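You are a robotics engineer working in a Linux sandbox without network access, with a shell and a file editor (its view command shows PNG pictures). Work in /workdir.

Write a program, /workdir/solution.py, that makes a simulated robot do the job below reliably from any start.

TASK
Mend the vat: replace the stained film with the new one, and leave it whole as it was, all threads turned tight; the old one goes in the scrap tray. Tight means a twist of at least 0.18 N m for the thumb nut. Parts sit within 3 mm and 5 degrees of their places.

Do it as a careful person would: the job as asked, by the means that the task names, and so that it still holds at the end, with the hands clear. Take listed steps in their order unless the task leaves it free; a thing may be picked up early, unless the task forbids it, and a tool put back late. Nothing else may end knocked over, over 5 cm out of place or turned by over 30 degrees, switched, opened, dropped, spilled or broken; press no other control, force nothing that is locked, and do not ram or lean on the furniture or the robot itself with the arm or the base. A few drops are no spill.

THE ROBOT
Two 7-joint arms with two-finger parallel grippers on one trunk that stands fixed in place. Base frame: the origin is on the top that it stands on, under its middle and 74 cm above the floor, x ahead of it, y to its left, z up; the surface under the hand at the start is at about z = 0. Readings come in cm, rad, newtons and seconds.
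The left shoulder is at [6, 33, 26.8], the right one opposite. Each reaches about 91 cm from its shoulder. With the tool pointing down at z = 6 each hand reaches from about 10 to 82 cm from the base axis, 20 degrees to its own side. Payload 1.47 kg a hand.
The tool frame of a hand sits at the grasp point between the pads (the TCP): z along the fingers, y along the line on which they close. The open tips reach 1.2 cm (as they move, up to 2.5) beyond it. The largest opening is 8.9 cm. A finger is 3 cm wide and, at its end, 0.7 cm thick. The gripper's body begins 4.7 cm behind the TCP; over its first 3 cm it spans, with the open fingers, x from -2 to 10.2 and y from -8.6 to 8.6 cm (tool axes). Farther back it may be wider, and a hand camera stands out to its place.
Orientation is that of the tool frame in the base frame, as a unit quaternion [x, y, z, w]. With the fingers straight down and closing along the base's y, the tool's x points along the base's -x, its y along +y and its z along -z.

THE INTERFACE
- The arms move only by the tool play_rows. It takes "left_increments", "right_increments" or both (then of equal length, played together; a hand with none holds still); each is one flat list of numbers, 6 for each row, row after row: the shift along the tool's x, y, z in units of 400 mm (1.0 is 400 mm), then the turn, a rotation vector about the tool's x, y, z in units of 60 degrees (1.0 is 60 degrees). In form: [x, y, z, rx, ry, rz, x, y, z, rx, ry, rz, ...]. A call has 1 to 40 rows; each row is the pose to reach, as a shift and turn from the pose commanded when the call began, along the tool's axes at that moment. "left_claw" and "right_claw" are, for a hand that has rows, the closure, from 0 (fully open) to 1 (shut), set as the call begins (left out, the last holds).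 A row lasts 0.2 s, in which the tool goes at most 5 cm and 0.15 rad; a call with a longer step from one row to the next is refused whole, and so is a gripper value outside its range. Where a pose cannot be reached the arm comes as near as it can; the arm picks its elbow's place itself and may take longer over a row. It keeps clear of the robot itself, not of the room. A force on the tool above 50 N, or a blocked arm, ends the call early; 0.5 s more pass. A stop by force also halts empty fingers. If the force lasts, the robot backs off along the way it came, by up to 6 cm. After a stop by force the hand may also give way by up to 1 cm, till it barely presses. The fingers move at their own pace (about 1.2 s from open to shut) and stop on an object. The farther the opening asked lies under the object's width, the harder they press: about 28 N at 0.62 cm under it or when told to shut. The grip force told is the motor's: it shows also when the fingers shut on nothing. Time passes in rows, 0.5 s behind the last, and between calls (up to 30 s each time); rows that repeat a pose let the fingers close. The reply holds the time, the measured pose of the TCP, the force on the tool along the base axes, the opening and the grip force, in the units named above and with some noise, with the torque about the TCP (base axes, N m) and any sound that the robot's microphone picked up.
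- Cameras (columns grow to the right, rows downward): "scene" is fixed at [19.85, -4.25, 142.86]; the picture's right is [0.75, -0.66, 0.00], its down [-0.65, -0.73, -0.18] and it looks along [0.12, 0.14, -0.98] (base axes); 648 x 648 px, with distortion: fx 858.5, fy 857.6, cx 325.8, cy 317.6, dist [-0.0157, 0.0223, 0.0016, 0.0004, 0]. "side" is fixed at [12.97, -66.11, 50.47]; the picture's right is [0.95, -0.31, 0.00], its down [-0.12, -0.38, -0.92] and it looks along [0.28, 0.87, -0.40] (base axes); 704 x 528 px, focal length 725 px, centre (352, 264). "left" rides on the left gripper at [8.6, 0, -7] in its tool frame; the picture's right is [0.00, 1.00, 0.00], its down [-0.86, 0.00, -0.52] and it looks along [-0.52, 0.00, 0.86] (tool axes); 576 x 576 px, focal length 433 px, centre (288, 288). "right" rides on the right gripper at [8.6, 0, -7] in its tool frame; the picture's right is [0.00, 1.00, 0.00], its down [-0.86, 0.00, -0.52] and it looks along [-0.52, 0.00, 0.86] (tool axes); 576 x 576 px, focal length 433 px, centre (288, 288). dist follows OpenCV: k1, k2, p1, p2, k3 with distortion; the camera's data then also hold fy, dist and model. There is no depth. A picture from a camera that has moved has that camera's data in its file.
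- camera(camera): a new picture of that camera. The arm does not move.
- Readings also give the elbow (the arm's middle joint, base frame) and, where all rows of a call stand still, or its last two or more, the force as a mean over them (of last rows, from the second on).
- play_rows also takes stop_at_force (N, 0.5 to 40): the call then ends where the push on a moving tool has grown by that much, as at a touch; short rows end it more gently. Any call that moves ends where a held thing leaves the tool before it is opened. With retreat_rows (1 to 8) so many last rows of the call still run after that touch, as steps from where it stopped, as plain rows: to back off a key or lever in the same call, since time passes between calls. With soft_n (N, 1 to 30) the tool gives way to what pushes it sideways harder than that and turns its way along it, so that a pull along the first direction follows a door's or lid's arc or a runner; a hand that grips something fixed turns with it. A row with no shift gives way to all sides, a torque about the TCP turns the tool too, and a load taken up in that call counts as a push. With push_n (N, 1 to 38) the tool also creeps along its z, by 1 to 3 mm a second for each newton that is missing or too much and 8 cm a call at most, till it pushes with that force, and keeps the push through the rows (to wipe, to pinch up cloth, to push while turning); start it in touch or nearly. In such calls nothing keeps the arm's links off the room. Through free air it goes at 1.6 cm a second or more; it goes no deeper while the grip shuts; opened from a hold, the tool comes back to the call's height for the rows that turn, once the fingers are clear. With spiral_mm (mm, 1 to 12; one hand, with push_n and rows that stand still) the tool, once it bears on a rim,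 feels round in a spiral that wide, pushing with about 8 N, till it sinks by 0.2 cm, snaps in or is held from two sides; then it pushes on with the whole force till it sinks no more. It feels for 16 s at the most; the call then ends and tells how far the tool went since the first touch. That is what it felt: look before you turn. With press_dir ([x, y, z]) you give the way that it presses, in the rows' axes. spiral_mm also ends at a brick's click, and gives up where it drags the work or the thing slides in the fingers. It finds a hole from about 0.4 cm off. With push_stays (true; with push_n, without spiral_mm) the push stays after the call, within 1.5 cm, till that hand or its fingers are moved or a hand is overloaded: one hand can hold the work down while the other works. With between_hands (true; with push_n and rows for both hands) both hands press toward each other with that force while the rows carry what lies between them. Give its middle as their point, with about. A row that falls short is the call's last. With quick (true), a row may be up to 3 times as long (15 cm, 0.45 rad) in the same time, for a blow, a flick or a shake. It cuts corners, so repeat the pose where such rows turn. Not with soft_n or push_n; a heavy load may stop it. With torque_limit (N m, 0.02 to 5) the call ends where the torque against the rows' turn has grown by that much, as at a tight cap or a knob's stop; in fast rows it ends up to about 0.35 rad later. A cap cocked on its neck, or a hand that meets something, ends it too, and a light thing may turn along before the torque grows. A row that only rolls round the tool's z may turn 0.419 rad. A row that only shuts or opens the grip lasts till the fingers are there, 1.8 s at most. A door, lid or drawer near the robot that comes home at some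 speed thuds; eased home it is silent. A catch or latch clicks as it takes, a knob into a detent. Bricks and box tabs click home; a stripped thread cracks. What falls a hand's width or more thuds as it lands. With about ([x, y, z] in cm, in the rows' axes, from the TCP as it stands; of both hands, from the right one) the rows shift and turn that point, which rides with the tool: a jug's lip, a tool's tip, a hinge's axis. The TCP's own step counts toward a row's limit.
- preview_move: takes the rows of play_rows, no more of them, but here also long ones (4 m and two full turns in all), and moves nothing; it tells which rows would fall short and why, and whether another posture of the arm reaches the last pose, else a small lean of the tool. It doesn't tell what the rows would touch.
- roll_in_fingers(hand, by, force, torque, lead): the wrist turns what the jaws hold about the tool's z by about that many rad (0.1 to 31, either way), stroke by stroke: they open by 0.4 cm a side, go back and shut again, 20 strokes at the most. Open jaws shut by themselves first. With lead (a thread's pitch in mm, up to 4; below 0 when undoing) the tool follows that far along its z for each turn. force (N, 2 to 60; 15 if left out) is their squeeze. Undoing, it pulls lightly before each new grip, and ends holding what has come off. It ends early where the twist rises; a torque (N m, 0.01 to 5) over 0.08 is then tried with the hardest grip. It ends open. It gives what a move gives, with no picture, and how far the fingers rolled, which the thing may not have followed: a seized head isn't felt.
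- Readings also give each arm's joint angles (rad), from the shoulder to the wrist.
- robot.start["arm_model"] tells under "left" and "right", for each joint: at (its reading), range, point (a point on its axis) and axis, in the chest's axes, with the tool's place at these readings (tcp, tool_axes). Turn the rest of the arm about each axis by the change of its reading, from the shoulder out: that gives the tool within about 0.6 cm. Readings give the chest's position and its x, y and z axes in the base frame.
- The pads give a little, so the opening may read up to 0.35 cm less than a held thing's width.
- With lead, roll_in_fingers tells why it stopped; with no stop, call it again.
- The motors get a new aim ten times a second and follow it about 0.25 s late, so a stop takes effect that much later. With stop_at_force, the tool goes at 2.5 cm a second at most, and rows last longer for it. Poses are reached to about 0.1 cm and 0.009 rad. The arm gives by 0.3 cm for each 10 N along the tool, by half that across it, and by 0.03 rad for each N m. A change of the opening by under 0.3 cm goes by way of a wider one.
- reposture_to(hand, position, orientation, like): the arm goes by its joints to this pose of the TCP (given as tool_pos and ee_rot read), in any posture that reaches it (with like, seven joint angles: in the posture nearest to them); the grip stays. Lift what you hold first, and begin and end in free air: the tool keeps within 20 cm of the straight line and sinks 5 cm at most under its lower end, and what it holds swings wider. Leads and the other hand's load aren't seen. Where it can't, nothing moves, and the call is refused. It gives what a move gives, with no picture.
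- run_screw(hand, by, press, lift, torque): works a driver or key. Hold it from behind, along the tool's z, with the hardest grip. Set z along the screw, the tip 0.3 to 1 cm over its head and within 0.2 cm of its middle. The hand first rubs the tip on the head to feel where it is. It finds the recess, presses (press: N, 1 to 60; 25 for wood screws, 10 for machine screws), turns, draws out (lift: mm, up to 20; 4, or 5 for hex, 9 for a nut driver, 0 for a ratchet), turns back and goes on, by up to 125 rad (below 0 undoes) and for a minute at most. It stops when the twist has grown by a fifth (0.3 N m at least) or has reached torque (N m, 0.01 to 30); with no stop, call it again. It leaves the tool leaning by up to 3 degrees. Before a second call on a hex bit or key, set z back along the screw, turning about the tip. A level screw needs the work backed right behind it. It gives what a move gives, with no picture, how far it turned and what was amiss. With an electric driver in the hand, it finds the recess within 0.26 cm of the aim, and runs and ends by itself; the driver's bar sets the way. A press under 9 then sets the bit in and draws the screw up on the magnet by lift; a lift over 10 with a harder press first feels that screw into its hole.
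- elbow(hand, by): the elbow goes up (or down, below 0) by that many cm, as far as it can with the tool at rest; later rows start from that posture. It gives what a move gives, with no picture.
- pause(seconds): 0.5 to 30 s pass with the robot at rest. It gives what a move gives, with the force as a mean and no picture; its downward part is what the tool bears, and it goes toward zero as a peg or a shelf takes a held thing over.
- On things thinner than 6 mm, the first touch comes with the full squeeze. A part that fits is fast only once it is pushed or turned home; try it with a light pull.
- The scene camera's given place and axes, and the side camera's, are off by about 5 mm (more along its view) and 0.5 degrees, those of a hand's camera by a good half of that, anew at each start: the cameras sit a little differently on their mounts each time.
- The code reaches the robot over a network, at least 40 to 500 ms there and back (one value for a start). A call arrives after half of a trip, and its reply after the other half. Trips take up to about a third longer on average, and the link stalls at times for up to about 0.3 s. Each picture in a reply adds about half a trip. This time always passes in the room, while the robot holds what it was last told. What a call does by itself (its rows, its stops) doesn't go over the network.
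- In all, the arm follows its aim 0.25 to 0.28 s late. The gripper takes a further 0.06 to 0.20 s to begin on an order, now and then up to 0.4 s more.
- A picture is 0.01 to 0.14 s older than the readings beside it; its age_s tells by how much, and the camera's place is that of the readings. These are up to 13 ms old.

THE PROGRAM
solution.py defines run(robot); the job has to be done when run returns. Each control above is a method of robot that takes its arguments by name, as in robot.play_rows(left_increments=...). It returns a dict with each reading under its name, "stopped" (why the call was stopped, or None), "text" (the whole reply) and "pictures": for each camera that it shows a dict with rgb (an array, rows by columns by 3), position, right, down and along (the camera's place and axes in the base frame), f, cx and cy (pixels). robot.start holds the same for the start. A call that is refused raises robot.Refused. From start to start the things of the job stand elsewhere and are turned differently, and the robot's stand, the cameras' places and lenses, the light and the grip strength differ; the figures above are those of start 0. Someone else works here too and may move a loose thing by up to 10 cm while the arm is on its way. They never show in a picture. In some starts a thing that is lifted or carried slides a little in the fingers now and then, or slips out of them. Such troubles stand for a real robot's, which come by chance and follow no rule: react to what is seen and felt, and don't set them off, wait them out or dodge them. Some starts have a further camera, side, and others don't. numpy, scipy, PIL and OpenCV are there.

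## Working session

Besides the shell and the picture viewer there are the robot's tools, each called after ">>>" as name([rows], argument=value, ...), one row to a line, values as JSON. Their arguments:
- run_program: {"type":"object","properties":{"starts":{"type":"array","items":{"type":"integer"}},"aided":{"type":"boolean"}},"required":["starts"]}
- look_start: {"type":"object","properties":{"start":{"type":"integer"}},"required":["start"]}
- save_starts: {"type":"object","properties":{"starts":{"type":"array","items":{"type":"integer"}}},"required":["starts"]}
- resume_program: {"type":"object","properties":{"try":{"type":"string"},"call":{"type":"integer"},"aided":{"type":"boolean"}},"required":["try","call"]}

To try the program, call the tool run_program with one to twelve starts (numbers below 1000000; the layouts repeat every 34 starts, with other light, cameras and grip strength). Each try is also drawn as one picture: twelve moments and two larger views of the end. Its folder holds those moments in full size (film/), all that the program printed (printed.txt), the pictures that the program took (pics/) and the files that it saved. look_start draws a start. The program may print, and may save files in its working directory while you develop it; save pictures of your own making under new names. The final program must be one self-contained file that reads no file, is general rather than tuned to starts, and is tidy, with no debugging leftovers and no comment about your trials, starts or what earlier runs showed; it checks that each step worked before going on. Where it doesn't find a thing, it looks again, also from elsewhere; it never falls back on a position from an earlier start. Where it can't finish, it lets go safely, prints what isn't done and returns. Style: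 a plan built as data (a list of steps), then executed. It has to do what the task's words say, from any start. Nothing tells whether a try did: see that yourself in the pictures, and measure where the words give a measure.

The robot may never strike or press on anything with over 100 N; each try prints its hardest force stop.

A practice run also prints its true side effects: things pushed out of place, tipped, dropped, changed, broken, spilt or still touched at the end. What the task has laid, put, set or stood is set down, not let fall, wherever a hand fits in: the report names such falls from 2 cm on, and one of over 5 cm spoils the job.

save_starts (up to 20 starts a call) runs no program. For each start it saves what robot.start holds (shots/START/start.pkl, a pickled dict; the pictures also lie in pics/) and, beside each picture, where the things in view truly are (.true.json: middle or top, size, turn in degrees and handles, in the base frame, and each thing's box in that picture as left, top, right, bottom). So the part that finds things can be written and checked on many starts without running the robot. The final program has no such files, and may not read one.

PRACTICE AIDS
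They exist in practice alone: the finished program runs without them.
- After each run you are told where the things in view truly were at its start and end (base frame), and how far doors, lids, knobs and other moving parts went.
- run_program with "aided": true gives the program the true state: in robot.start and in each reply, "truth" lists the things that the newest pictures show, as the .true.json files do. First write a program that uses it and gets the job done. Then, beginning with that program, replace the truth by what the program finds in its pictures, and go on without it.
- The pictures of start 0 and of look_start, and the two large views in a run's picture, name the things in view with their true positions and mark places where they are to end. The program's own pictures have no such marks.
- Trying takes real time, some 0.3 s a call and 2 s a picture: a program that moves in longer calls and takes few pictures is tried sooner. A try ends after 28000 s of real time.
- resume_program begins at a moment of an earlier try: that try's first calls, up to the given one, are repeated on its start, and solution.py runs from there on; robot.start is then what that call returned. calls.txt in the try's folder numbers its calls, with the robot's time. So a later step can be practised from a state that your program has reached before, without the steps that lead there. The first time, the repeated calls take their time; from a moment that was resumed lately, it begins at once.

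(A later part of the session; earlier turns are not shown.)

```bash
cd /workdir && cat src/c_vision.py src/d_room.py
```

```text
# ---------------------------------------------------------------- seeing

Fit = namedtuple("Fit", "pose matched seen coloured")


def colour_masks(rgb):
    """For each colour of the things, and for the bare table, how well each pixel shows it, from 0 to 1."""
    image = cv2.GaussianBlur(rgb.astype(np.float32), (0, 0), 0.8)
    pixels = image[::4, ::4].reshape(-1, 3)
    plain = pixels[(np.ptp(pixels, axis=1) < 0.3 * pixels.max(axis=1)) & (pixels.min(axis=1) > 60)]
    table = np.median(plain if len(plain) > 200 else pixels, axis=0) + 1
    r, g, b = np.moveaxis(image / table, 2, 0)
    level = np.maximum(np.maximum(r, g), b)
    scale = level + 0.08

    def ramp(value, low, high):
        return np.clip((value - low) / (high - low), 0, 1)

    chroma = (level - np.minimum(np.minimum(r, g), b)) / scale
    warm = ramp(g / (r + 1e-3), 0.5, 0.62) * ramp((g - b) / scale, 0.04, 0.1) * ramp((r - g) / scale, 0.02, 0.06)
    soft = cv2.GaussianBlur(np.log(level + 0.1), (0, 0), 1.2)
    slope = np.hypot(*np.gradient(soft))
    return {
        "table": ramp(-slope, -0.022, -0.012) * ramp(-chroma, -0.12, -0.08) * ramp(level, 0.45, 0.55),
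        "blue": ramp((b - r) / scale, 0.15, 0.3) * ramp((b - g) / scale, 0.06, 0.14),
        "red": ramp((r - np.maximum(g, b)) / scale, 0.25, 0.42),
        "green": ramp((g - np.maximum(r, b)) / scale, 0.08, 0.18),
        "brown": warm * ramp(chroma, 0.12, 0.2),
        "brass": warm * ramp((g - b) / scale, 0.25, 0.4),
        "black": ramp(-level, -0.68, -0.55) * ramp(-chroma, -0.32, -0.2),
        "grey": ramp(level, 0.35, 0.5) * ramp(-chroma, -0.22, -0.14),
    }


class View:
    """One picture, with the pose of its camera and of the fingers. Veils let edges through, but not colours."""

    def __init__(self, picture, mount=None, tool=None, opening=None, veils=()):
        self.rgb = np.asarray(picture["rgb"])[:, :, :3]
        self.image = cv2.GaussianBlur(self.rgb.astype(np.float32), (0, 0), 0.7)
        axes = np.column_stack([picture[key] for key in ("right", "down", "along")])
        self.given = pose(picture["position"], Rotation.from_matrix(axes).as_rotvec())
        self.camera = self.given if mount is None else self.given @ mount
        self.focal = np.array([picture["f"], picture.get("fy", picture["f"])], float)
        self.centre = np.array([picture["cx"], picture["cy"]], float) - 0.5
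        self.dist = np.array(picture.get("dist", np.zeros(5)), float)
        self.veils = veils
        self.fingers = [] if tool is None else [(tool, finger_boxes(opening))]
        self.colours = colour_masks(self.rgb)

    @property
    def eye(self):
        return self.camera[:3, 3]

    def project(self, points):
        """Pixels of these points; those behind the camera or far beside it go far out of the picture."""
        local = apply(inverse(self.camera), points)
        xy = local[..., :2] / np.maximum(local[..., 2:], 1e-3)
        x, y = np.moveaxis(np.clip(xy, -1.5, 1.5), -1, 0)
        k1, k2, p1, p2, k3 = self.dist
        r2 = x * x + y * y
        gain = 1 + r2 * (k1 + r2 * (k2 + r2 * k3))
        bent = np.stack([x * gain + 2 * p1 * x * y + p2 * (r2 + 2 * x * x),
                         y * gain + p1 * (r2 + 2 * y * y) + 2 * p2 * x * y], axis=-1)
        return np.where(((r2 < 2) & (local[..., 2] > 1))[..., None], bent * self.focal + self.centre, -1e4)

    def locate(self, pixel, z):
        """The point at height z that shows at this pixel."""
        x, y = cv2.undistortPoints(((pixel - self.centre) / self.focal)[None, None], np.eye(3), self.dist)[0, 0]
        ray = self.camera[:3, :3] @ (x, y, 1)
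        return self.eye + ray * (z - self.eye[2]) / min(ray[2], -1e-3)

    def inside(self, pixels, border=4):
        size = np.array(self.rgb.shape[1::-1])
        return np.all((pixels > border) & (pixels < size - 1 - border), axis=-1)

    def visible(self, points, solids=()):
        """Which points lie in the picture and behind none of the solids, given as (pose, boxes)."""
        clear = self.inside(self.project(points))
        for T, boxes in itertools.chain(solids, self.fingers):
            back = inverse(T)
            eye = apply(back, self.eye)
            ray = apply(back, points[clear]) - eye
            ray = np.where(np.abs(ray) < 1e-9, 1e-9, ray)[:, None]
            middle, half = boxes[:, :3] - eye, boxes[:, 3:] - np.minimum(boxes[:, 3:] / 2, 0.06)
            a, b = (middle - half) / ray, (middle + half) / ray
            enter, leave = np.minimum(a, b).max(axis=2), np.maximum(a, b).min(axis=2)
            clear[clear] = ~np.any((enter < leave) & (enter < 1) & (leave > 0), axis=1)
        return clear

    def sample(self, image, pixels):
        pixels = pixels.astype(np.float32)
        return cv2.remap(image, pixels[..., 0], pixels[..., 1], cv2.INTER_LINEAR)

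    def shades(self, colour, points, solids=()):
        """How well each of the visible ones among these points shows the colour."""
        points = points[self.visible(points, [*solids, *self.veils])]
        return self.sample(self.colours[colour], self.project(points)[None])[0] if len(points) else np.zeros(0)

    def match_edges(self, shape, T, solids, reach):
        """For the visible edge points: the point, its normal in the picture, the distance in pixels
        to the nearest picture edge within reach, and the strength of that edge (0 where there is none)."""
        edges = shape.outline(apply(inverse(T), self.eye))
        points, directions = apply(T, edges[:, :3]), edges[:, 3:] @ T[:3, :3].T
        shown = self.visible(points, [(T, shape.boxes), *solids])
        points, directions = points[shown], directions[shown]
        if not len(points):
            return points, np.zeros((0, 2)), np.zeros(0), np.zeros(0)
        pixels = self.project(points)
        along = self.project(points + 0.01 * directions) - pixels
        along /= np.linalg.norm(along, axis=1, keepdims=True) + 1e-12
        normals = along[:, ::-1] * (1, -1)
        steps = np.arange(-reach - 1, reach + 1.01, 0.5)
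        across = pixels[:, None] + steps[None, :, None] * normals[:, None]
        profile = sum(self.sample(self.image, across + k * along[:, None]) for k in (-1.5, 0, 1.5)) / 3
        slope = np.linalg.norm(profile[:, 2:] - profile[:, :-2], axis=2)
        left, here, right = slope[:, :-2], slope[:, 1:-1], slope[:, 2:]
        steps = steps[2:-2]
        peaks = (here >= left) & (here > right) & (here > 4)
        appeal = peaks * np.minimum(here, 40) * np.exp(-0.5 * (steps / (0.6 * reach)) ** 2)
        rows, best = np.arange(len(points)), appeal.argmax(axis=1)
        left, here, right = left[rows, best], here[rows, best], right[rows, best]
        offsets = steps[best] + 0.25 * (left - right) / np.minimum(left - 2 * here + right, -1e-6)
        found = peaks[rows, best]
        return points, normals, np.where(found, offsets, 0), found * np.minimum(here / 25, 1)

    def edge_rows(self, shape, T, solids, reach):
        """Weighted least-squares rows that tie the thing's pose (columns 0 to 5) and the camera's
        mount (columns 6 to 11) to the picture's edges (column 12)."""
        points, normals, offsets, strength = self.match_edges(shape, T, solids, reach)
        local = apply(inverse(self.camera), points)
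        pull = normals * self.focal / local[:, 2:]
        pull = np.column_stack([pull, -np.sum(pull * local[:, :2], axis=1) / local[:, 2]])
        in_base = pull @ self.camera[:3, :3].T
        rows = np.hstack([in_base, np.cross(points - T[:3, 3], in_base), -pull, -np.cross(local, pull),
                          offsets[:, None]])
        weights = strength / (1 + (offsets / (0.3 * reach)) ** 2)
        return rows * np.sqrt(weights)[:, None]


LYING = np.array([3, 3, 1e-3, 1e-4, 1e-4, 0.3])
LOOSE = np.array([3, 3, 1.0, 0.15, 0.15, 0.3])
MOUNT_SPREAD = np.array([0.3, 0.3, 0.4, 0.006, 0.006, 0.006])
REACHES = (10, 8, 6, 4, 3, 2, 2, 2)


def nudged(T, step):
    """The pose shifted by step[:3] and turned about its own origin by step[3:]."""
    return pose(T[:3, 3] + step[:3], step[3:]) @ pose(-T[:3, 3]) @ T


def step_between(A, B):
    """The step that nudges pose A to pose B."""
    return np.concatenate([B[:3, 3] - A[:3, 3], turn_of(B @ inverse(A))])


def judge(views, shape, T, solids):
    """The share of the visible edges that the pictures show, their number, and how well the colours show."""
    slack = shape.roughness * views[0].focal[0] / np.linalg.norm(T[:3, 3] - views[0].eye)
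    matches = [view.match_edges(shape, T, solids, 2 + slack) for view in views]
    good = np.concatenate([(strength > 0) & (np.abs(offsets) < 1.2 + slack) for _, _, offsets, strength in matches])
    solids = [(T, shape.boxes), *solids]
    shades = np.concatenate([view.shades(colour, apply(T, points), solids)
                             for colour, points in shape.skins for view in views])
    return Fit(T, good.sum() / (len(good) + 5), len(good), shades.sum() / (len(shades) + 1))


def fit_shape(views, shape, guess, solids=(), spread=LYING, reaches=REACHES, axes=np.eye(3)):
    """The pose near the guess at which the shape's edges lie on those of the pictures.
    `spread` tells how far each shift and turn, along `axes`, may be expected to be from the guess."""
    T = guess
    prior = np.kron(np.eye(2), axes.T) / np.asarray(spread)[:, None]
    for reach in reaches:
        rows = np.vstack([view.edge_rows(shape, T, solids, reach) for view in views])
        A = np.vstack([rows[:, :6], prior])
        b = np.concatenate([rows[:, 12], -prior @ step_between(guess, T)])
        T = nudged(T, np.linalg.lstsq(A, b, rcond=None)[0])
    return judge(views, shape, T, solids)


def best_fit(views, shape, guesses, solids=(), spread=LYING, axes=np.eye(3), enough=0.72):
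    """The fit from the first guess that matches well enough, or else the best one."""
    fits = []
    for guess in guesses:
        fits.append(fit_shape(views, shape, guess, solids, spread, axes=axes))
        if fits[-1].matched > enough:
            break
    return max(fits, key=lambda fit: merit(fit, shape))


def fit_mount(views, shape, poses):
    """How the hand camera sits on its mount, and the pose of a shape that stood still on the table.
    `poses` tells where each of the views shows the shape if the camera sits as given."""
    T, mount = at_height(levelled(poses[0]), 0), np.zeros(6)
    start, prior = T, np.diag(1 / np.concatenate([[3, 3, 0.1, 1e-3, 1e-3, 0.3], MOUNT_SPREAD]))
    for reach in (3, 6, 4, 3, 2, 2, 2):
        blocks = [view.edge_rows(shape, seen, (), reach) for view, seen in zip(views, poses)]
        for rows, seen in zip(blocks, poses):
            rows[:, 12] += rows[:, :6] @ step_between(T, seen)
        rows = np.vstack(blocks)
        so_far = np.concatenate([step_between(start, T), mount])
        step = np.linalg.lstsq(np.vstack([rows[:, :12], prior]), np.concatenate([rows[:, 12], -prior @ so_far]),
                               rcond=None)[0]
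        T, mount = nudged(T, step[:6]), mount + step[6:]
        poses = [T] * len(views)
        for view in views:
            view.camera = view.given @ pose(mount[:3], mount[3:])
    return pose(mount[:3], mount[3:]), T


def grid(low, high, cell):
    """Points on the table, indexed by x and y."""
    x, y = np.meshgrid(np.arange(low[0], high[0], cell), np.arange(low[1], high[1], cell), indexing="ij")
    return np.stack([x, y, 0 * x], axis=-1)


def gather(layer, offsets, weights, border):
    """For each cell of a padded layer, the weighted mean of the layer at these offsets from it."""
    rows, columns = np.array(layer.shape) - 2 * border
    total = np.zeros((rows, columns), np.float32)
    for (i, j), weight in zip(np.round(offsets[:, :2]).astype(int) + border, weights / len(offsets)):
        cv2.scaleAdd(layer[i:i + rows, j:j + columns], float(weight), total, total)
    return total


def propose(view, shape, z, solids, count=3, cell=0.25):
    """Level poses at height z for which the picture shows something like the shape's top face."""
    coarse = grid((-4, -76), (68, 76), 4 * cell) + (z + shape.top) * UP
    shown = view.visible(coarse.reshape(-1, 3), solids).reshape(coarse.shape[:2])
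    if shown.sum() < 20:
        return []
    i, j, rows, columns = cv2.boundingRect(shown.T.astype(np.uint8))
    shown = np.kron(shown[i:i + rows, j:j + columns], np.ones((4, 4)))
    points = coarse[i, j] + grid((0, 0), np.array(shown.shape) * cell, cell)
    pixels = view.project(points)
    border = int(np.linalg.norm(shape.half) / cell) + 5

    def layer(values):
        return np.pad(cv2.GaussianBlur((values * shown).astype(np.float32), (0, 0), 0.8), border)

    gx, gy = np.gradient(view.sample(view.image, pixels), axis=(0, 1))
    xx, xy, yy = [np.sum(a * b, axis=2) for a, b in ((gx, gx), (gx, gy), (gy, gy))]
    weight = view.inside(pixels) / (xx + yy + 60)
    cosine, sine = layer((xx - yy) * weight), layer(2 * xy * weight)
    skins = [(layer(view.sample(view.colours[colour], pixels)), skin[::1 + len(skin) // 30])
             for colour, skin in shape.skins if abs(skin[0, 2] - shape.top) < 0.1]
    face = shape.edges[(np.abs(shape.edges[:, 2] - shape.top) < 0.1) & (shape.edges[:, 5] == 0)]
    face = face[::1 + len(face) // 90]
    yaws = np.radians(np.arange(0, 180, 3)) if shape.half[0] > shape.half[1] else [0.0]
    scores = []
    for yaw in yaws:
        turn = flat(0, 0, 0, yaw)
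        edge, twice = apply(turn, face[:, :3]) / cell, 2 * (yaw + np.arctan2(face[:, 4], face[:, 3]))
        score = gather(cosine, edge, -np.cos(twice), border) + gather(sine, edge, -np.sin(twice), border)
        for shades, skin in skins:
            score *= gather(shades, apply(turn, skin) / cell, np.ones(len(skin)), border) + 0.05
        scores.append(score)
    best, which = np.max(scores, axis=0), np.argmax(scores, axis=0)
    found, least = [], max(0.01, 0.5 * best.max())
    while len(found) < count and best.max() > least:
        at = np.unravel_index(best.argmax(), best.shape)
        found.append(flat(*points[at][:2], z, yaws[which[at]]))
        best[np.linalg.norm(points - points[at], axis=2) < 0.7] = 0
    return found


def propose_fallen(view, shape, z, solids, allowed):
    """Fallen poses on a floor at height z that suit a patch of brass in the picture."""
    _, _, stats, centres = cv2.connectedComponentsWithStats((view.colours["brass"] > 0.5).astype(np.uint8))
    found = []
    for pixel, rest in itertools.product(centres[1:][stats[1:, cv2.CC_STAT_AREA] > 30], shape.falls):
        x, y, height = apply(rest, UP)
        place = view.locate(pixel, z + height)
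        poses = [flat(*place[:2], z, yaw) @ pose((-x, -y, 0)) @ rest for yaw in np.radians(range(0, 360, 24))]
        fits = [judge([view], shape, T, solids) for T in poses if allowed(T)]
        found += [fit.pose for fit in sorted(fits, key=lambda fit: -fit.coloured)[:2] if fit.coloured > 0.4]
    return found


def merit(fit, shape):
    """How surely a fit shows the shape, from 0 to 1."""
    return fit.matched * fit.coloured * min(1.0, fit.seen / (0.2 * len(shape.edges)))


def rank(fit, shape):
    """The merit of a fit, with a little more for one that accounts for more of the picture."""
    return merit(fit, shape) + 0.2 * fit.seen / len(shape.edges)


def search(views, shape, heights, solids=(), spread=LYING, allowed=lambda T: True):
    """The best fit of the shape at any allowed pose in one of the pictures, or None."""
    fits = []
    for view, z in itertools.product(views, heights):
        guesses = propose(view, shape, z, solids) + propose_fallen(view, shape, z, solids, allowed)
        fits += [fit_shape([view], shape, guess, solids, spread) for guess in guesses if allowed(guess)]
    return max(fits, key=lambda fit: rank(fit, shape), default=None)
# ---------------------------------------------------------------- what is where

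FLOOR_LOW, FLOOR_HIGH, FLOOR_CELL = (-10, -76), (70, 76), 0.5
FLOOR = grid(FLOOR_LOW, FLOOR_HIGH, FLOOR_CELL)


def on_floor(layer, points):
    """The values that a map of the table has under these points."""
    cells = np.round((points[..., :2] - FLOOR_LOW) / FLOOR_CELL).astype(int)
    cells = np.clip(cells, 0, np.array(layer.shape) - 1)
    return layer[cells[..., 0], cells[..., 1]]


def footprint(T, block, margin):
    """The cells of the table within the margin of a box at this pose."""
    outline = (apply(T, corners(block[None]))[:, :2] - FLOOR_LOW) / FLOOR_CELL
    outline = cv2.convexHull(np.round(outline[:, ::-1] * 16).astype(np.int32))
    cells = np.zeros(FLOOR.shape[:2], np.uint8)
    cv2.fillConvexPoly(cells, outline, 1, shift=4)
    cv2.polylines(cells, [outline], True, 1, max(1, int(2 * margin / FLOOR_CELL)), shift=4)
    return cells > 0


class Room:
    """The poses of the things at rest, the parts in the pile on the foot, and a map of the bare table."""

    def __init__(self):
        self.pile = ["foot", "stained film", "seal", "wall", *NUTS]
        self.poses = {}
        self.bare = np.zeros(FLOOR.shape[:2], bool)
        self.clutter = np.zeros(FLOOR.shape[:2])

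    def unit(self, name):
        """The name under which a part is looked for: the pile goes by its foot."""
        return "foot" if name in self.pile else name

    def shape(self, unit):
        return pile_shape(self.pile) if unit == "foot" else SHAPES[unit]

    def seat(self, name):
        return self.poses["foot"] @ pose(SEATS[name])

    def pose(self, name):
        return self.seat(name) if name in self.pile else self.poses[name]

    def resting(self, without=()):
        names = [name for name in SHAPES if self.unit(name) in self.poses]
        return [name for name in names if name not in without]

    def members(self, unit):
        return list(self.pile) if unit == "foot" else [unit]

    def solids(self, without=()):
        return [(self.pose(name), SHAPES[name].boxes) for name in self.resting(without)]

    def note(self, unit, T):
        """Records a pose; of those in which the thing looks the same, the nearest to its last one is kept."""
        if unit in self.poses and not fallen(T):
            T = max(like_poses(unit, T), key=lambda like: like[:3, 0] @ self.poses[unit][:3, 0])
        self.poses[unit] = T

    def floors(self):
        """What a dropped nut may come to rest on, other than the table, as poses and boxes."""
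        floors = [(self.pose(name), MEMBRANE) for name in self.resting() if "film" in name]
        floors += [(self.seat(name), box((-0.6, -0.6, 0), (0.6, 0.6, THREAD_TOP - NUT_SEAT))) for name in NUTS]
        return floors + [(self.poses["tray"], SHAPES["tray"].boxes[0])]

    def floor_under(self, T):
        """The height of the floor under this pose."""
        return max([0] + [floor[2, 3] + 2 * block[5] for floor, block in self.floors()
                          if np.all(np.abs(inverse(floor) @ T)[:2, 3] < block[3:5])])

    def take(self, name):
        if name in self.pile:
            self.pile.remove(name)
        self.poses.pop(name, None)

    def add_to_pile(self, name):
        self.poses.pop(name, None)
        self.pile.append(name)

    def read_floor(self, views):
        """Maps the bare table. Whatever else is not a known thing is clutter that may rise away from its rim."""
        known = [(self.pose(name), SHAPES[name].bounds(1.3)[None]) for name in self.resting()]
        points = FLOOR.reshape(-1, 3)
        seen, busy = np.zeros_like(self.bare), np.zeros_like(self.bare)
        for view in views:
            plain = view.sample(cv2.erode(view.colours["table"], np.ones((5, 5))), view.project(FLOOR)) > 0.3
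            fingers = [(tool, boxes + (0, 0, 0, 0.7, 0.7, 0.7)) for tool, boxes in view.fingers]
            seen |= view.visible(points, fingers).reshape(seen.shape)
            busy |= view.visible(points, known + fingers).reshape(seen.shape) & ~plain
        labels, _ = ndimage.label(seen & ~ndimage.binary_dilation(busy, iterations=2))
        table = np.isin(labels, [on_floor(labels, T[:3, 3]) for T in self.poses.values()]) & (labels > 0)
        self.bare = ndimage.binary_dilation(table, iterations=2)
        depth = ndimage.distance_transform_edt(~self.bare & (FLOOR[..., 0] > 14)) * FLOOR_CELL
        self.clutter = np.where(depth > 1, np.minimum(1.5 + 1.5 * depth, 20), 0)

    def heights(self, margin, without=()):
        """For each cell of the table, the height of the tallest thing within the margin."""
        heights = ndimage.maximum_filter(self.clutter, 1 + 2 * int(margin / FLOOR_CELL))
        for name in self.resting(without):
            T, shape = self.pose(name), SHAPES[name]
            posts = [box((x - radius, -radius, low), (x + radius, radius, high)) for x, radius, low, high in shape.posts]
            for block in [*shape.boxes, *posts]:
                top = apply(T, corners(block[None]))[:, 2].max()
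                heights = np.maximum(heights, top * footprint(T, block, margin))
        return heights

    def spare_room(self, booked, without=()):
        """For each cell of the table, the distance to the nearest place that is not bare or is booked."""
        free = self.bare.copy()
        for name, T in [*booked.items(), *((name, self.pose(name)) for name in self.resting(without))]:
            free &= ~footprint(T, SHAPES[name].bounds(0), 0)
        return ndimage.distance_transform_edt(free) * FLOOR_CELL
```

```bash
cd /workdir && cat src/e_motion.py src/f_planning.py
```

```text
# ---------------------------------------------------------------- moving

SIDES = ("right", "left")
ROW_SHIFT, ROW_TURN, ROW_ROLL, ROWS_PER_CALL = 4.0, 0.13, 0.41, 23
ROW_UNITS = np.array([40, 40, 40, np.pi / 3, np.pi / 3, np.pi / 3])
WIDEST, WRIST_RANGE, FARTHEST = 8.9, 2.5, 68.0
CAMERA_PLACE, CAMERA_SLANT = np.array([8.6, 0, -7.0]), 0.545

# Upright parts of the robot as rounded boxes: x, y, half length, half width, rounding, top.
TRUNK = [(0, 0, 0, 0, 5.1, 8.0), (-2, 0, 9.1, 1.9, 1.0, 11.2), (-5, 0, 5, 0, 1.8, 99)]
OWN_SHOULDER_RADIUS, OTHER_SHOULDER_RADIUS = 6.5, 11.0


class Trouble(Exception):
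    """A move or a step has not worked out."""


def side_of(tool):
    """The bearing from the tool's axis toward the hand camera."""
    return bearing(tool[:3, 1]) + np.pi / 2


def pitch_of(tool):
    """How far the tool leans from pointing down, counted the way that raises the hand camera."""
    return float(np.arctan2(tool[2, 0], -tool[2, 2]))


def straight(A, B, stride=ROW_SHIFT):
    """Poses one row apart that lead from A to B."""
    step = step_between(A, B)
    count = int(np.ceil(max(np.linalg.norm(step[:3]) / stride, np.linalg.norm(step[3:]) / ROW_TURN, 1e-6)))
    return [nudged(A, step * i / count) for i in range(1, count + 1)]


def nearest_reach(tool):
    """The least distance from its shoulder at which a hand can point down at this height."""
    return float(np.interp(tool[2, 3], [2, 4, 8, 12], [21.3, 20.6, 19.1, 17.0]))


def rows_for(origin, poses):
    """The poses as increments from the origin; the turns run on beyond half a circle."""
    rows, last = [], np.zeros(3)
    for T in poses:
        step = inverse(origin) @ T
        turn = turn_of(step)
        other_way = turn * (1 - 2 * np.pi / max(np.linalg.norm(turn), 1e-9))
        last = min(turn, other_way, key=lambda option: np.linalg.norm(option - last))
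        rows += (np.concatenate([step[:3, 3], last]) / ROW_UNITS).tolist()
    return rows


def viewpoint(target, side, distance, pitch):
    """The tool pose at which the hand camera looks at the target from this bearing and distance."""
    tool = pointing_down((0, 0, 0), side, pitch)
    along = np.array([-np.sin(CAMERA_SLANT), 0, np.cos(CAMERA_SLANT)])
    return shifted(tool, np.asarray(target, float) - apply(tool, CAMERA_PLACE + distance * along))


class Hand:
    """One arm with its gripper and camera. `readings` is shared by the hands and holds the newest reply."""

    def __init__(self, robot, readings, name):
        self.robot, self.readings, self.name = robot, readings, name
        models = robot.start["arm_model"]
        shoulders = {side: np.add(models[side]["point"][0], readings["chest position"])[:2] for side in SIDES}
        self.base = np.array([*shoulders[name], 0])
        self.uprights = np.array(TRUNK + [(x, y, 0, 0, OWN_SHOULDER_RADIUS if side == name else OTHER_SHOULDER_RADIUS, 99)
                                          for side, (x, y) in shoulders.items()])
        self.sense = -np.sign(np.dot(models[name]["axis"][6], models[name]["tool_axes"][2]))
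        self.mount = None
        self.load = None
        self.grip = None
        self.failures = []

    def reading(self, key):
        return self.readings[f"{self.name}_{key}"]

    @property
    def pose(self):
        return pose(self.reading("tool_pos"), Rotation.from_quat(self.reading("ee_rot")).as_rotvec())

    @property
    def opening(self):
        return self.reading("opening")

    @property
    def twist(self):
        """The torque with which the hand turns clockwise, as seen from above."""
        return self.reading("torque")[2]

    @property
    def last_joint(self):
        """The last joint's angle, counted the way that bearings grow."""
        return self.sense * self.reading("joint angles")[6]

    def empty(self):
        """Whether the fingers have shut farther than their load would let them."""
        return self.opening < held_width(self.load) - 0.45

    def distance(self, tool):
        return float(np.linalg.norm((tool[:3, 3] - self.base)[:2]))

    def wrist(self, tool, near=0.0):
        """How far the camera is turned from pointing away from the shoulder, which the last joint follows."""
        return near + wrap(side_of(tool) - bearing(tool[:3, 3] - self.base) - near)

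    def hull(self, opening=None):
        """Points on the outside of the hand and of what it holds, in the tool frame."""
        points = hand_hull(self.opening if opening is None else opening)
        return points if self.load is None else np.vstack([points, apply(self.grip, SHAPES[self.load].hull)])

    def gap(self, points):
        """The least distance from each set of points to the robot's upright parts."""
        x, y, hx, hy, rounding, top = self.uprights.T
        px, py, pz = np.moveaxis(points[..., None], -2, 0)
        beside = np.hypot(np.maximum(np.abs(px - x) - hx, 0), np.maximum(np.abs(py - y) - hy, 0))
        return np.maximum(beside - rounding, pz - top).min(axis=(-1, -2))

    def in_reach(self, poses):
        """The share of the way through these poses that the arm can go, by the robot's own preview."""
        poses = poses[::-(1 + len(poses) // 30)][::-1]
        try:
            reply = self.robot.preview_move(**{f"{self.name}_increments": rows_for(self.pose, poses)})
        except self.robot.Refused:
            return 0.0
        short = re.search(r"short: row (\d+)", reply["text"])
        note("preview", reply["text"][:300]) if short else None
        return (int(short.group(1)) - 1) / len(poses) if short else 1.0

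    def call(self, control, **arguments):
        """Runs a control of the robot and returns why it stopped, or None."""
        try:
            self.readings.update(getattr(self.robot, control)(**arguments))
        except self.robot.Refused as refusal:
            raise Trouble(f"{control} was refused: {refusal}") from refusal
        return self.readings["stopped"]

    def rows(self, increments, opening=None, **options):
        if opening is not None:
            options[f"{self.name}_claw"] = float(np.clip(1 - opening / WIDEST, 0, 1))
        return self.call("play_rows", **{f"{self.name}_increments": increments}, **options)

    def play(self, poses, opening=None, **options):
        """Plays the poses as rows and returns why they were stopped, or None."""
        origin = self.pose
        for first in range(0, len(poses), ROWS_PER_CALL):
            part = poses[first:first + ROWS_PER_CALL]
            stopped = self.rows(rows_for(origin, part), opening, **options)
            if stopped:
                return stopped
            origin = part[-1]
        return None

    def follow(self, poses, opening=None):
        """Goes through the poses in free air and makes sure that the hand arrives."""
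        stopped = self.play(poses + poses[-1:], opening)
        miss = step_between(self.pose, poses[-1])
        if stopped or np.linalg.norm(miss[:3]) > 1.0 or np.linalg.norm(miss[3:]) > 0.06:
            raise Trouble(f"the {self.name} hand did not arrive: {stopped or 'it fell short'}")

    def move(self, goal, stride=ROW_SHIFT, opening=None):
        self.follow(straight(self.pose, goal, stride), opening)

    def settle(self, goal, tolerance=0.04, lever=8.0):
        """Repeats small moves until points within `lever` of the tool are this near to their places."""
        for _ in range(6):
            self.move(goal, stride=1.5)
            miss = step_between(self.pose, goal)
            if max(np.linalg.norm(miss[:2]), abs(miss[2]) / 2, lever * abs(miss[5])) < tolerance:
                return

    def feel(self, goal, force, stride=0.15):
        """Goes slowly toward the goal and tells whether the hand met something on the way."""
        return self.play(straight(self.pose, goal, stride), stop_at_force=force) is not None

    def jiggle(self, centre, radius):
        """Presses lightly along the tool while the hand circles round a pose and sways about the upright."""
        phases = np.linspace(0, np.pi, ROWS_PER_CALL)[1:]
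        steps = [radius * np.sqrt(abs(np.sin(a))) * np.array([*heading(6 * a), 0, 0, 0.05 * np.sin(4 * a)]) for a in phases]
        self.play([nudged(at_height(centre, self.pose[2, 3]), step) for step in steps], push_n=2)

    def set_opening(self, opening):
        self.rows([0.0] * 6, opening)

    def roll(self, angle, opening, pitch=0.0, **options):
        """Sets the fingers, then turns about the tool's axis, clockwise if positive, following a thread."""
        count = int(abs(angle) / ROW_ROLL) + 1
        last = np.array([0, 0, pitch * angle / (2 * np.pi), 0, 0, angle]) / ROW_UNITS
        shares = [0, 0, *np.linspace(0, 1, count + 1)]
        return self.rows([float(value) for share in shares for value in share * last], opening, **options)

    def look(self):
        picture = self.robot.camera(camera=self.name)["pictures"][self.name]
        veils = [(self.pose @ self.grip, MEMBRANE[None])] if self.load == "new film" else []
        return View(picture, self.mount, self.pose, self.opening, veils)
# ---------------------------------------------------------------- choosing grips, places and ways

NUT_OPENING, WRIST_LENGTH, LEANS = 4.0, 28.0, (-0.62, 0.88)
SIDE_MARGIN, TOP_MARGIN, CARRY_HEIGHT, EMPTY_HEIGHT = 1.5, 1.2, 4.0, 9.0
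STOPOVERS = [(x, y, share) for x in (22, 30, 38) for y in range(-40, 41, 10) for share in (0, 0.5, 1)]


def open_width(name):
    return held_width(name) + 1.4


def grasps(name):
    """Tool poses in the thing's frame: on a nut's knob, or on a long bar with an ear in the camera's view."""
    width = held_width(name)
    if name in NUTS:
        tips = [(0, 0, KNOB_FOOT - 0.1)]
    else:
        z = max(SHAPES[name].top - 2.2, 0.27 if "film" in name else 0.2)
        offsets = (1.8, 3.2, 4.4) if name == "new film" else (1.8, 0.0)
        tips = [(x, side * (WINDOW[1] + width / 2), z) for x in offsets for side in (1, -1)]
    return [T @ pointing_down(np.add(tip, tip_reach(width) * UP), 0)
            for T in like_poses(name, np.eye(4)) for tip in tips]


def righting_grasps(T):
    """Tool poses in the frame of a fallen nut: across its knob, leaning along the nut by various angles."""
    rest = ON_HEAD if tilt_of(T) > 2.2 else ON_SIDE
    knob, reach = apply(rest, KNOB_MIDDLE * UP), tip_reach(2 * KNOB_RADIUS)
    depths = {pitch: min(0.9, (knob[2] - 0.25 - 1.25 * abs(np.sin(pitch))) / np.cos(pitch))
              for pitch in (-0.52, -0.26, 0.0, 0.26, 0.52, 0.79)}
    return [inverse(rest) @ backed(pointing_down(knob, side, pitch), reach - depth)
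            for side in (0, np.pi) for pitch, depth in depths.items() if depth > -0.1]


def overlap(heights, points):
    """How far each set of points reaches down into what stands on the table."""
    return (on_floor(heights, points) - points[..., 2]).max(axis=-1)


def strain(hand, tool, hull, heights):
    """How awkward a pose is for the hand; infinite where it will not do."""
    distance, wrist = hand.distance(tool), abs(hand.wrist(tool))
    if not nearest_reach(tool) <= distance <= FARTHEST or wrist > WRIST_RANGE:
        return np.inf
    if not LEANS[0] < pitch_of(tool) < LEANS[1]:
        return np.inf
    points = apply(tool, hull)
    gap = hand.gap(points)
    if gap < 0.5:
        return np.inf
    near, far = sorted([distance, hand.distance(backed(tool, WRIST_LENGTH))])
    excess = np.array([24 - near, far - 55, wrist - 1.8, 2.5 - gap, overlap(heights, points)])
    failed = sum(np.exp(-(np.linalg.norm((tool - T)[:2, 3]) / 3) ** 2 - (wrap(side_of(tool) - side_of(T)) / 0.6) ** 2)
                 for T in hand.failures)
    return np.maximum(excess, 0) @ (2, 1, 8, 8, 30) + 100 * failed


def free_sweep(hand, position, heights):
    """The widest range of wrist angles through which the hand can turn at this position."""
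    angles = np.arange(-2.9, 2.91, 0.05)
    hull = hand_hull(NUT_OPENING)
    points = np.array([apply(pointing_down(position, bearing(position - hand.base) + a), hull) for a in angles])
    labels, count = ndimage.label((hand.gap(points) > 0.8) & (overlap(heights, points) < 0))
    runs = [angles[labels == label] for label in range(1, count + 1)]
    widest = max(runs, key=len, default=np.zeros(1))
    return widest[0], widest[-1]


def free_spots(room, name, near, booked):
    """Places on the bare table for the thing, those close to `near` and snug among the others first."""
    shape, margin = SHAPES[name], 2.8 if name in NUTS else 2.0
    spare = room.spare_room(booked, without=[name])
    middles = grid((10, -60), (50, 60), 1.0).reshape(-1, 3)
    middles = middles[on_floor(spare, middles) > shape.half[1] + margin]
    outline = np.vstack([rectangle(*(shape.half * k), 0, 0)[::3, :3] for k in (0.5, 1)])
    ranked = []
    for yaw in [0.0] if name in NUTS else np.radians(np.arange(0, 180, 10)):
        clear = on_floor(spare, middles[:, None] + apply(flat(0, 0, 0, yaw), outline))
        cost = np.linalg.norm(middles - near, axis=1) + 3 * clear.mean(axis=1) - 6 * np.minimum(clear.min(axis=1), 3.5)
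        ranked += [(cost[i], *middles[i], yaw) for i in np.flatnonzero(clear.min(axis=1) >= margin)]
    given = np.zeros((0, 3))
    for _, x, y, z, yaw in sorted(ranked):
        if not np.any((np.hypot(*(given[:, :2] - (x, y)).T) < 3) & (np.abs(wrap(given[:, 2] - yaw, np.pi)) < 0.4)):
            given = np.vstack([given, (x, y, yaw)])
            yield flat(x, y, z, yaw)


def trace(hand, goal, stopover):
    """Poses from the hand's own to the goal, by way of a stopover (x, y, share of the turn) if one is given."""
    start = hand.pose
    turn = (hand.wrist(goal) - hand.wrist(start, hand.last_joint)
            + wrap(bearing(goal[:3, 3] - hand.base) - bearing(start[:3, 3] - hand.base)))
    first, last = [inverse(pointing_down(T[:3, 3], side_of(T))) @ T for T in (start, goal)]
    lean = step_between(first, last)
    marks = [np.array([*start[:3, 3], 0]), np.array([*goal[:3, 3], 1])]
    if stopover:
        marks.insert(1, np.array([*stopover[:2], (start[2, 3] + goal[2, 3]) / 2, stopover[2]]))
    samples = marks[:1]
    for a, b in zip(marks, marks[1:]):
        swing = (b[3] - a[3]) * np.hypot(turn, np.linalg.norm(lean))
        count = int(max(np.linalg.norm((b - a)[:3]) / ROW_SHIFT * 1.15, swing / ROW_TURN * 1.02)) + 1
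        samples += list(np.linspace(a, b, count + 1)[1:])
    return [pointing_down(at[:3], side_of(start) + at[3] * turn) @ nudged(first, at[3] * lean) for at in samples]


def clear_way(hand, poses, hull, heights):
    """The poses raised above everything in the way, a load no higher than need be, and the cost of that way."""
    z = np.array([T[2, 3] for T in poses])
    need = z + overlap(heights, np.array([apply(T, hull) for T in poses]))
    if hand.load:
        need[[0, -1]] = np.maximum(need, z)[[0, -1]]
    apart = np.abs(np.subtract.outer(*[np.arange(len(z))] * 2))
    safe = (need - 1.5 * np.maximum(apart - 1, 0)).max(axis=1)
    safe = safe if hand.load else np.maximum(safe, z)
    poses = [at_height(T, height) for T, height in zip(poses, safe)]
    gaps = hand.gap(np.array([apply(T, hull) for T in poses]))
    distances = np.array([hand.distance(T) for T in poses])
    wrists = np.unwrap([hand.wrist(T, hand.last_joint) for T in poses])
    faults = np.maximum(0, [min(2.5, gaps[0], gaps[-1]) - 0.2 - gaps.min(),
                            min(21, distances[0], distances[-1]) - 0.5 - distances.min(),
                            5 * (np.abs(wrists).max() - max(WRIST_RANGE, abs(wrists[0])) - 0.1),
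                            0.2 * (safe.max() - max(z.max(), 14) - 3)])
    if gaps.min() < min(0.3, gaps[0] - 0.1, gaps[-1] - 0.1):
        faults[0] = np.inf
    return poses, faults.sum()


def travel(hand, room, goal, opening=None):
    """Takes the hand and its load to the goal, clear of the things and of the robot itself."""
    opening = None if hand.load else opening
    hull = hand.hull(max(hand.opening, opening or 0))
    heights = np.maximum(room.heights(SIDE_MARGIN) + TOP_MARGIN, CARRY_HEIGHT if hand.load else EMPTY_HEIGHT)

    def ways():
        direct = clear_way(hand, trace(hand, goal, None), hull, heights)
        if direct[1] == 0:
            yield direct[0]
        detours = [clear_way(hand, trace(hand, goal, stopover), hull, heights) for stopover in STOPOVERS]
        ranked = sorted(detours + [direct] if direct[1] > 0 else detours, key=lambda way: len(way[0]) + 20 * way[1])
        yield from [way for way, fault in ranked[:9:3] if fault < np.inf]

    for way in ways():
        marks = [hand.pose, *way[int(way[0][2, 3] < hand.pose[2, 3] + 0.3):], goal]
        poses = [T for a, b in zip(marks, marks[1:]) for T in straight(a, b)]
        if hand.in_reach(poses) == 1:
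            return hand.follow(poses, opening)
    hand.failures.append(goal)
    raise Trouble(f"there is no clear way for the {hand.name} hand")


def crowding(hands, T):
    """By how much the nuts of a vat at this pose are too near to the robot for a hand to turn them."""
    nuts = apply(T, [SEATS[name] for name in NUTS])[:, :2]
    limits = [(hand.base[:2], 20.0) for hand in hands] + [(np.zeros(2), 14.5)]
    return max(limit - np.linalg.norm(nuts - centre, axis=1).min() for centre, limit in limits)


def roomy_places(hands, room):
    """Poses that the vat can be moved to and worked on at, the best first."""
    start, spare = room.poses["foot"], room.spare_room({}, without=room.pile)
    outline = SHAPES["foot"].hull
    ranked = []
    for x, y, turn in itertools.product(range(-8, 15), range(-14, 15), np.radians(range(-45, 46, 15))):
        step = np.array([x, y, 0, 0, 0, turn])
        goal = nudged(start, step)
        crowded = crowding(hands, goal)
        clear = on_floor(spare, apply(goal, outline)).min() if crowded < -0.5 else 0
        if clear >= 1.5:
            on_way = on_floor(spare, np.vstack([apply(nudged(start, k * step), outline) for k in (0.25, 0.5, 0.75)]))
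            cost = np.hypot(x, y) + 10 * abs(turn) + 3 * max(crowded + 3, 0) + 3 * max(3.5 - clear, 0)
            ranked.append((cost + 200 * np.mean(on_way < 0.6), goal))
    return [goal for _, goal in sorted(ranked, key=lambda place: place[0])]
```

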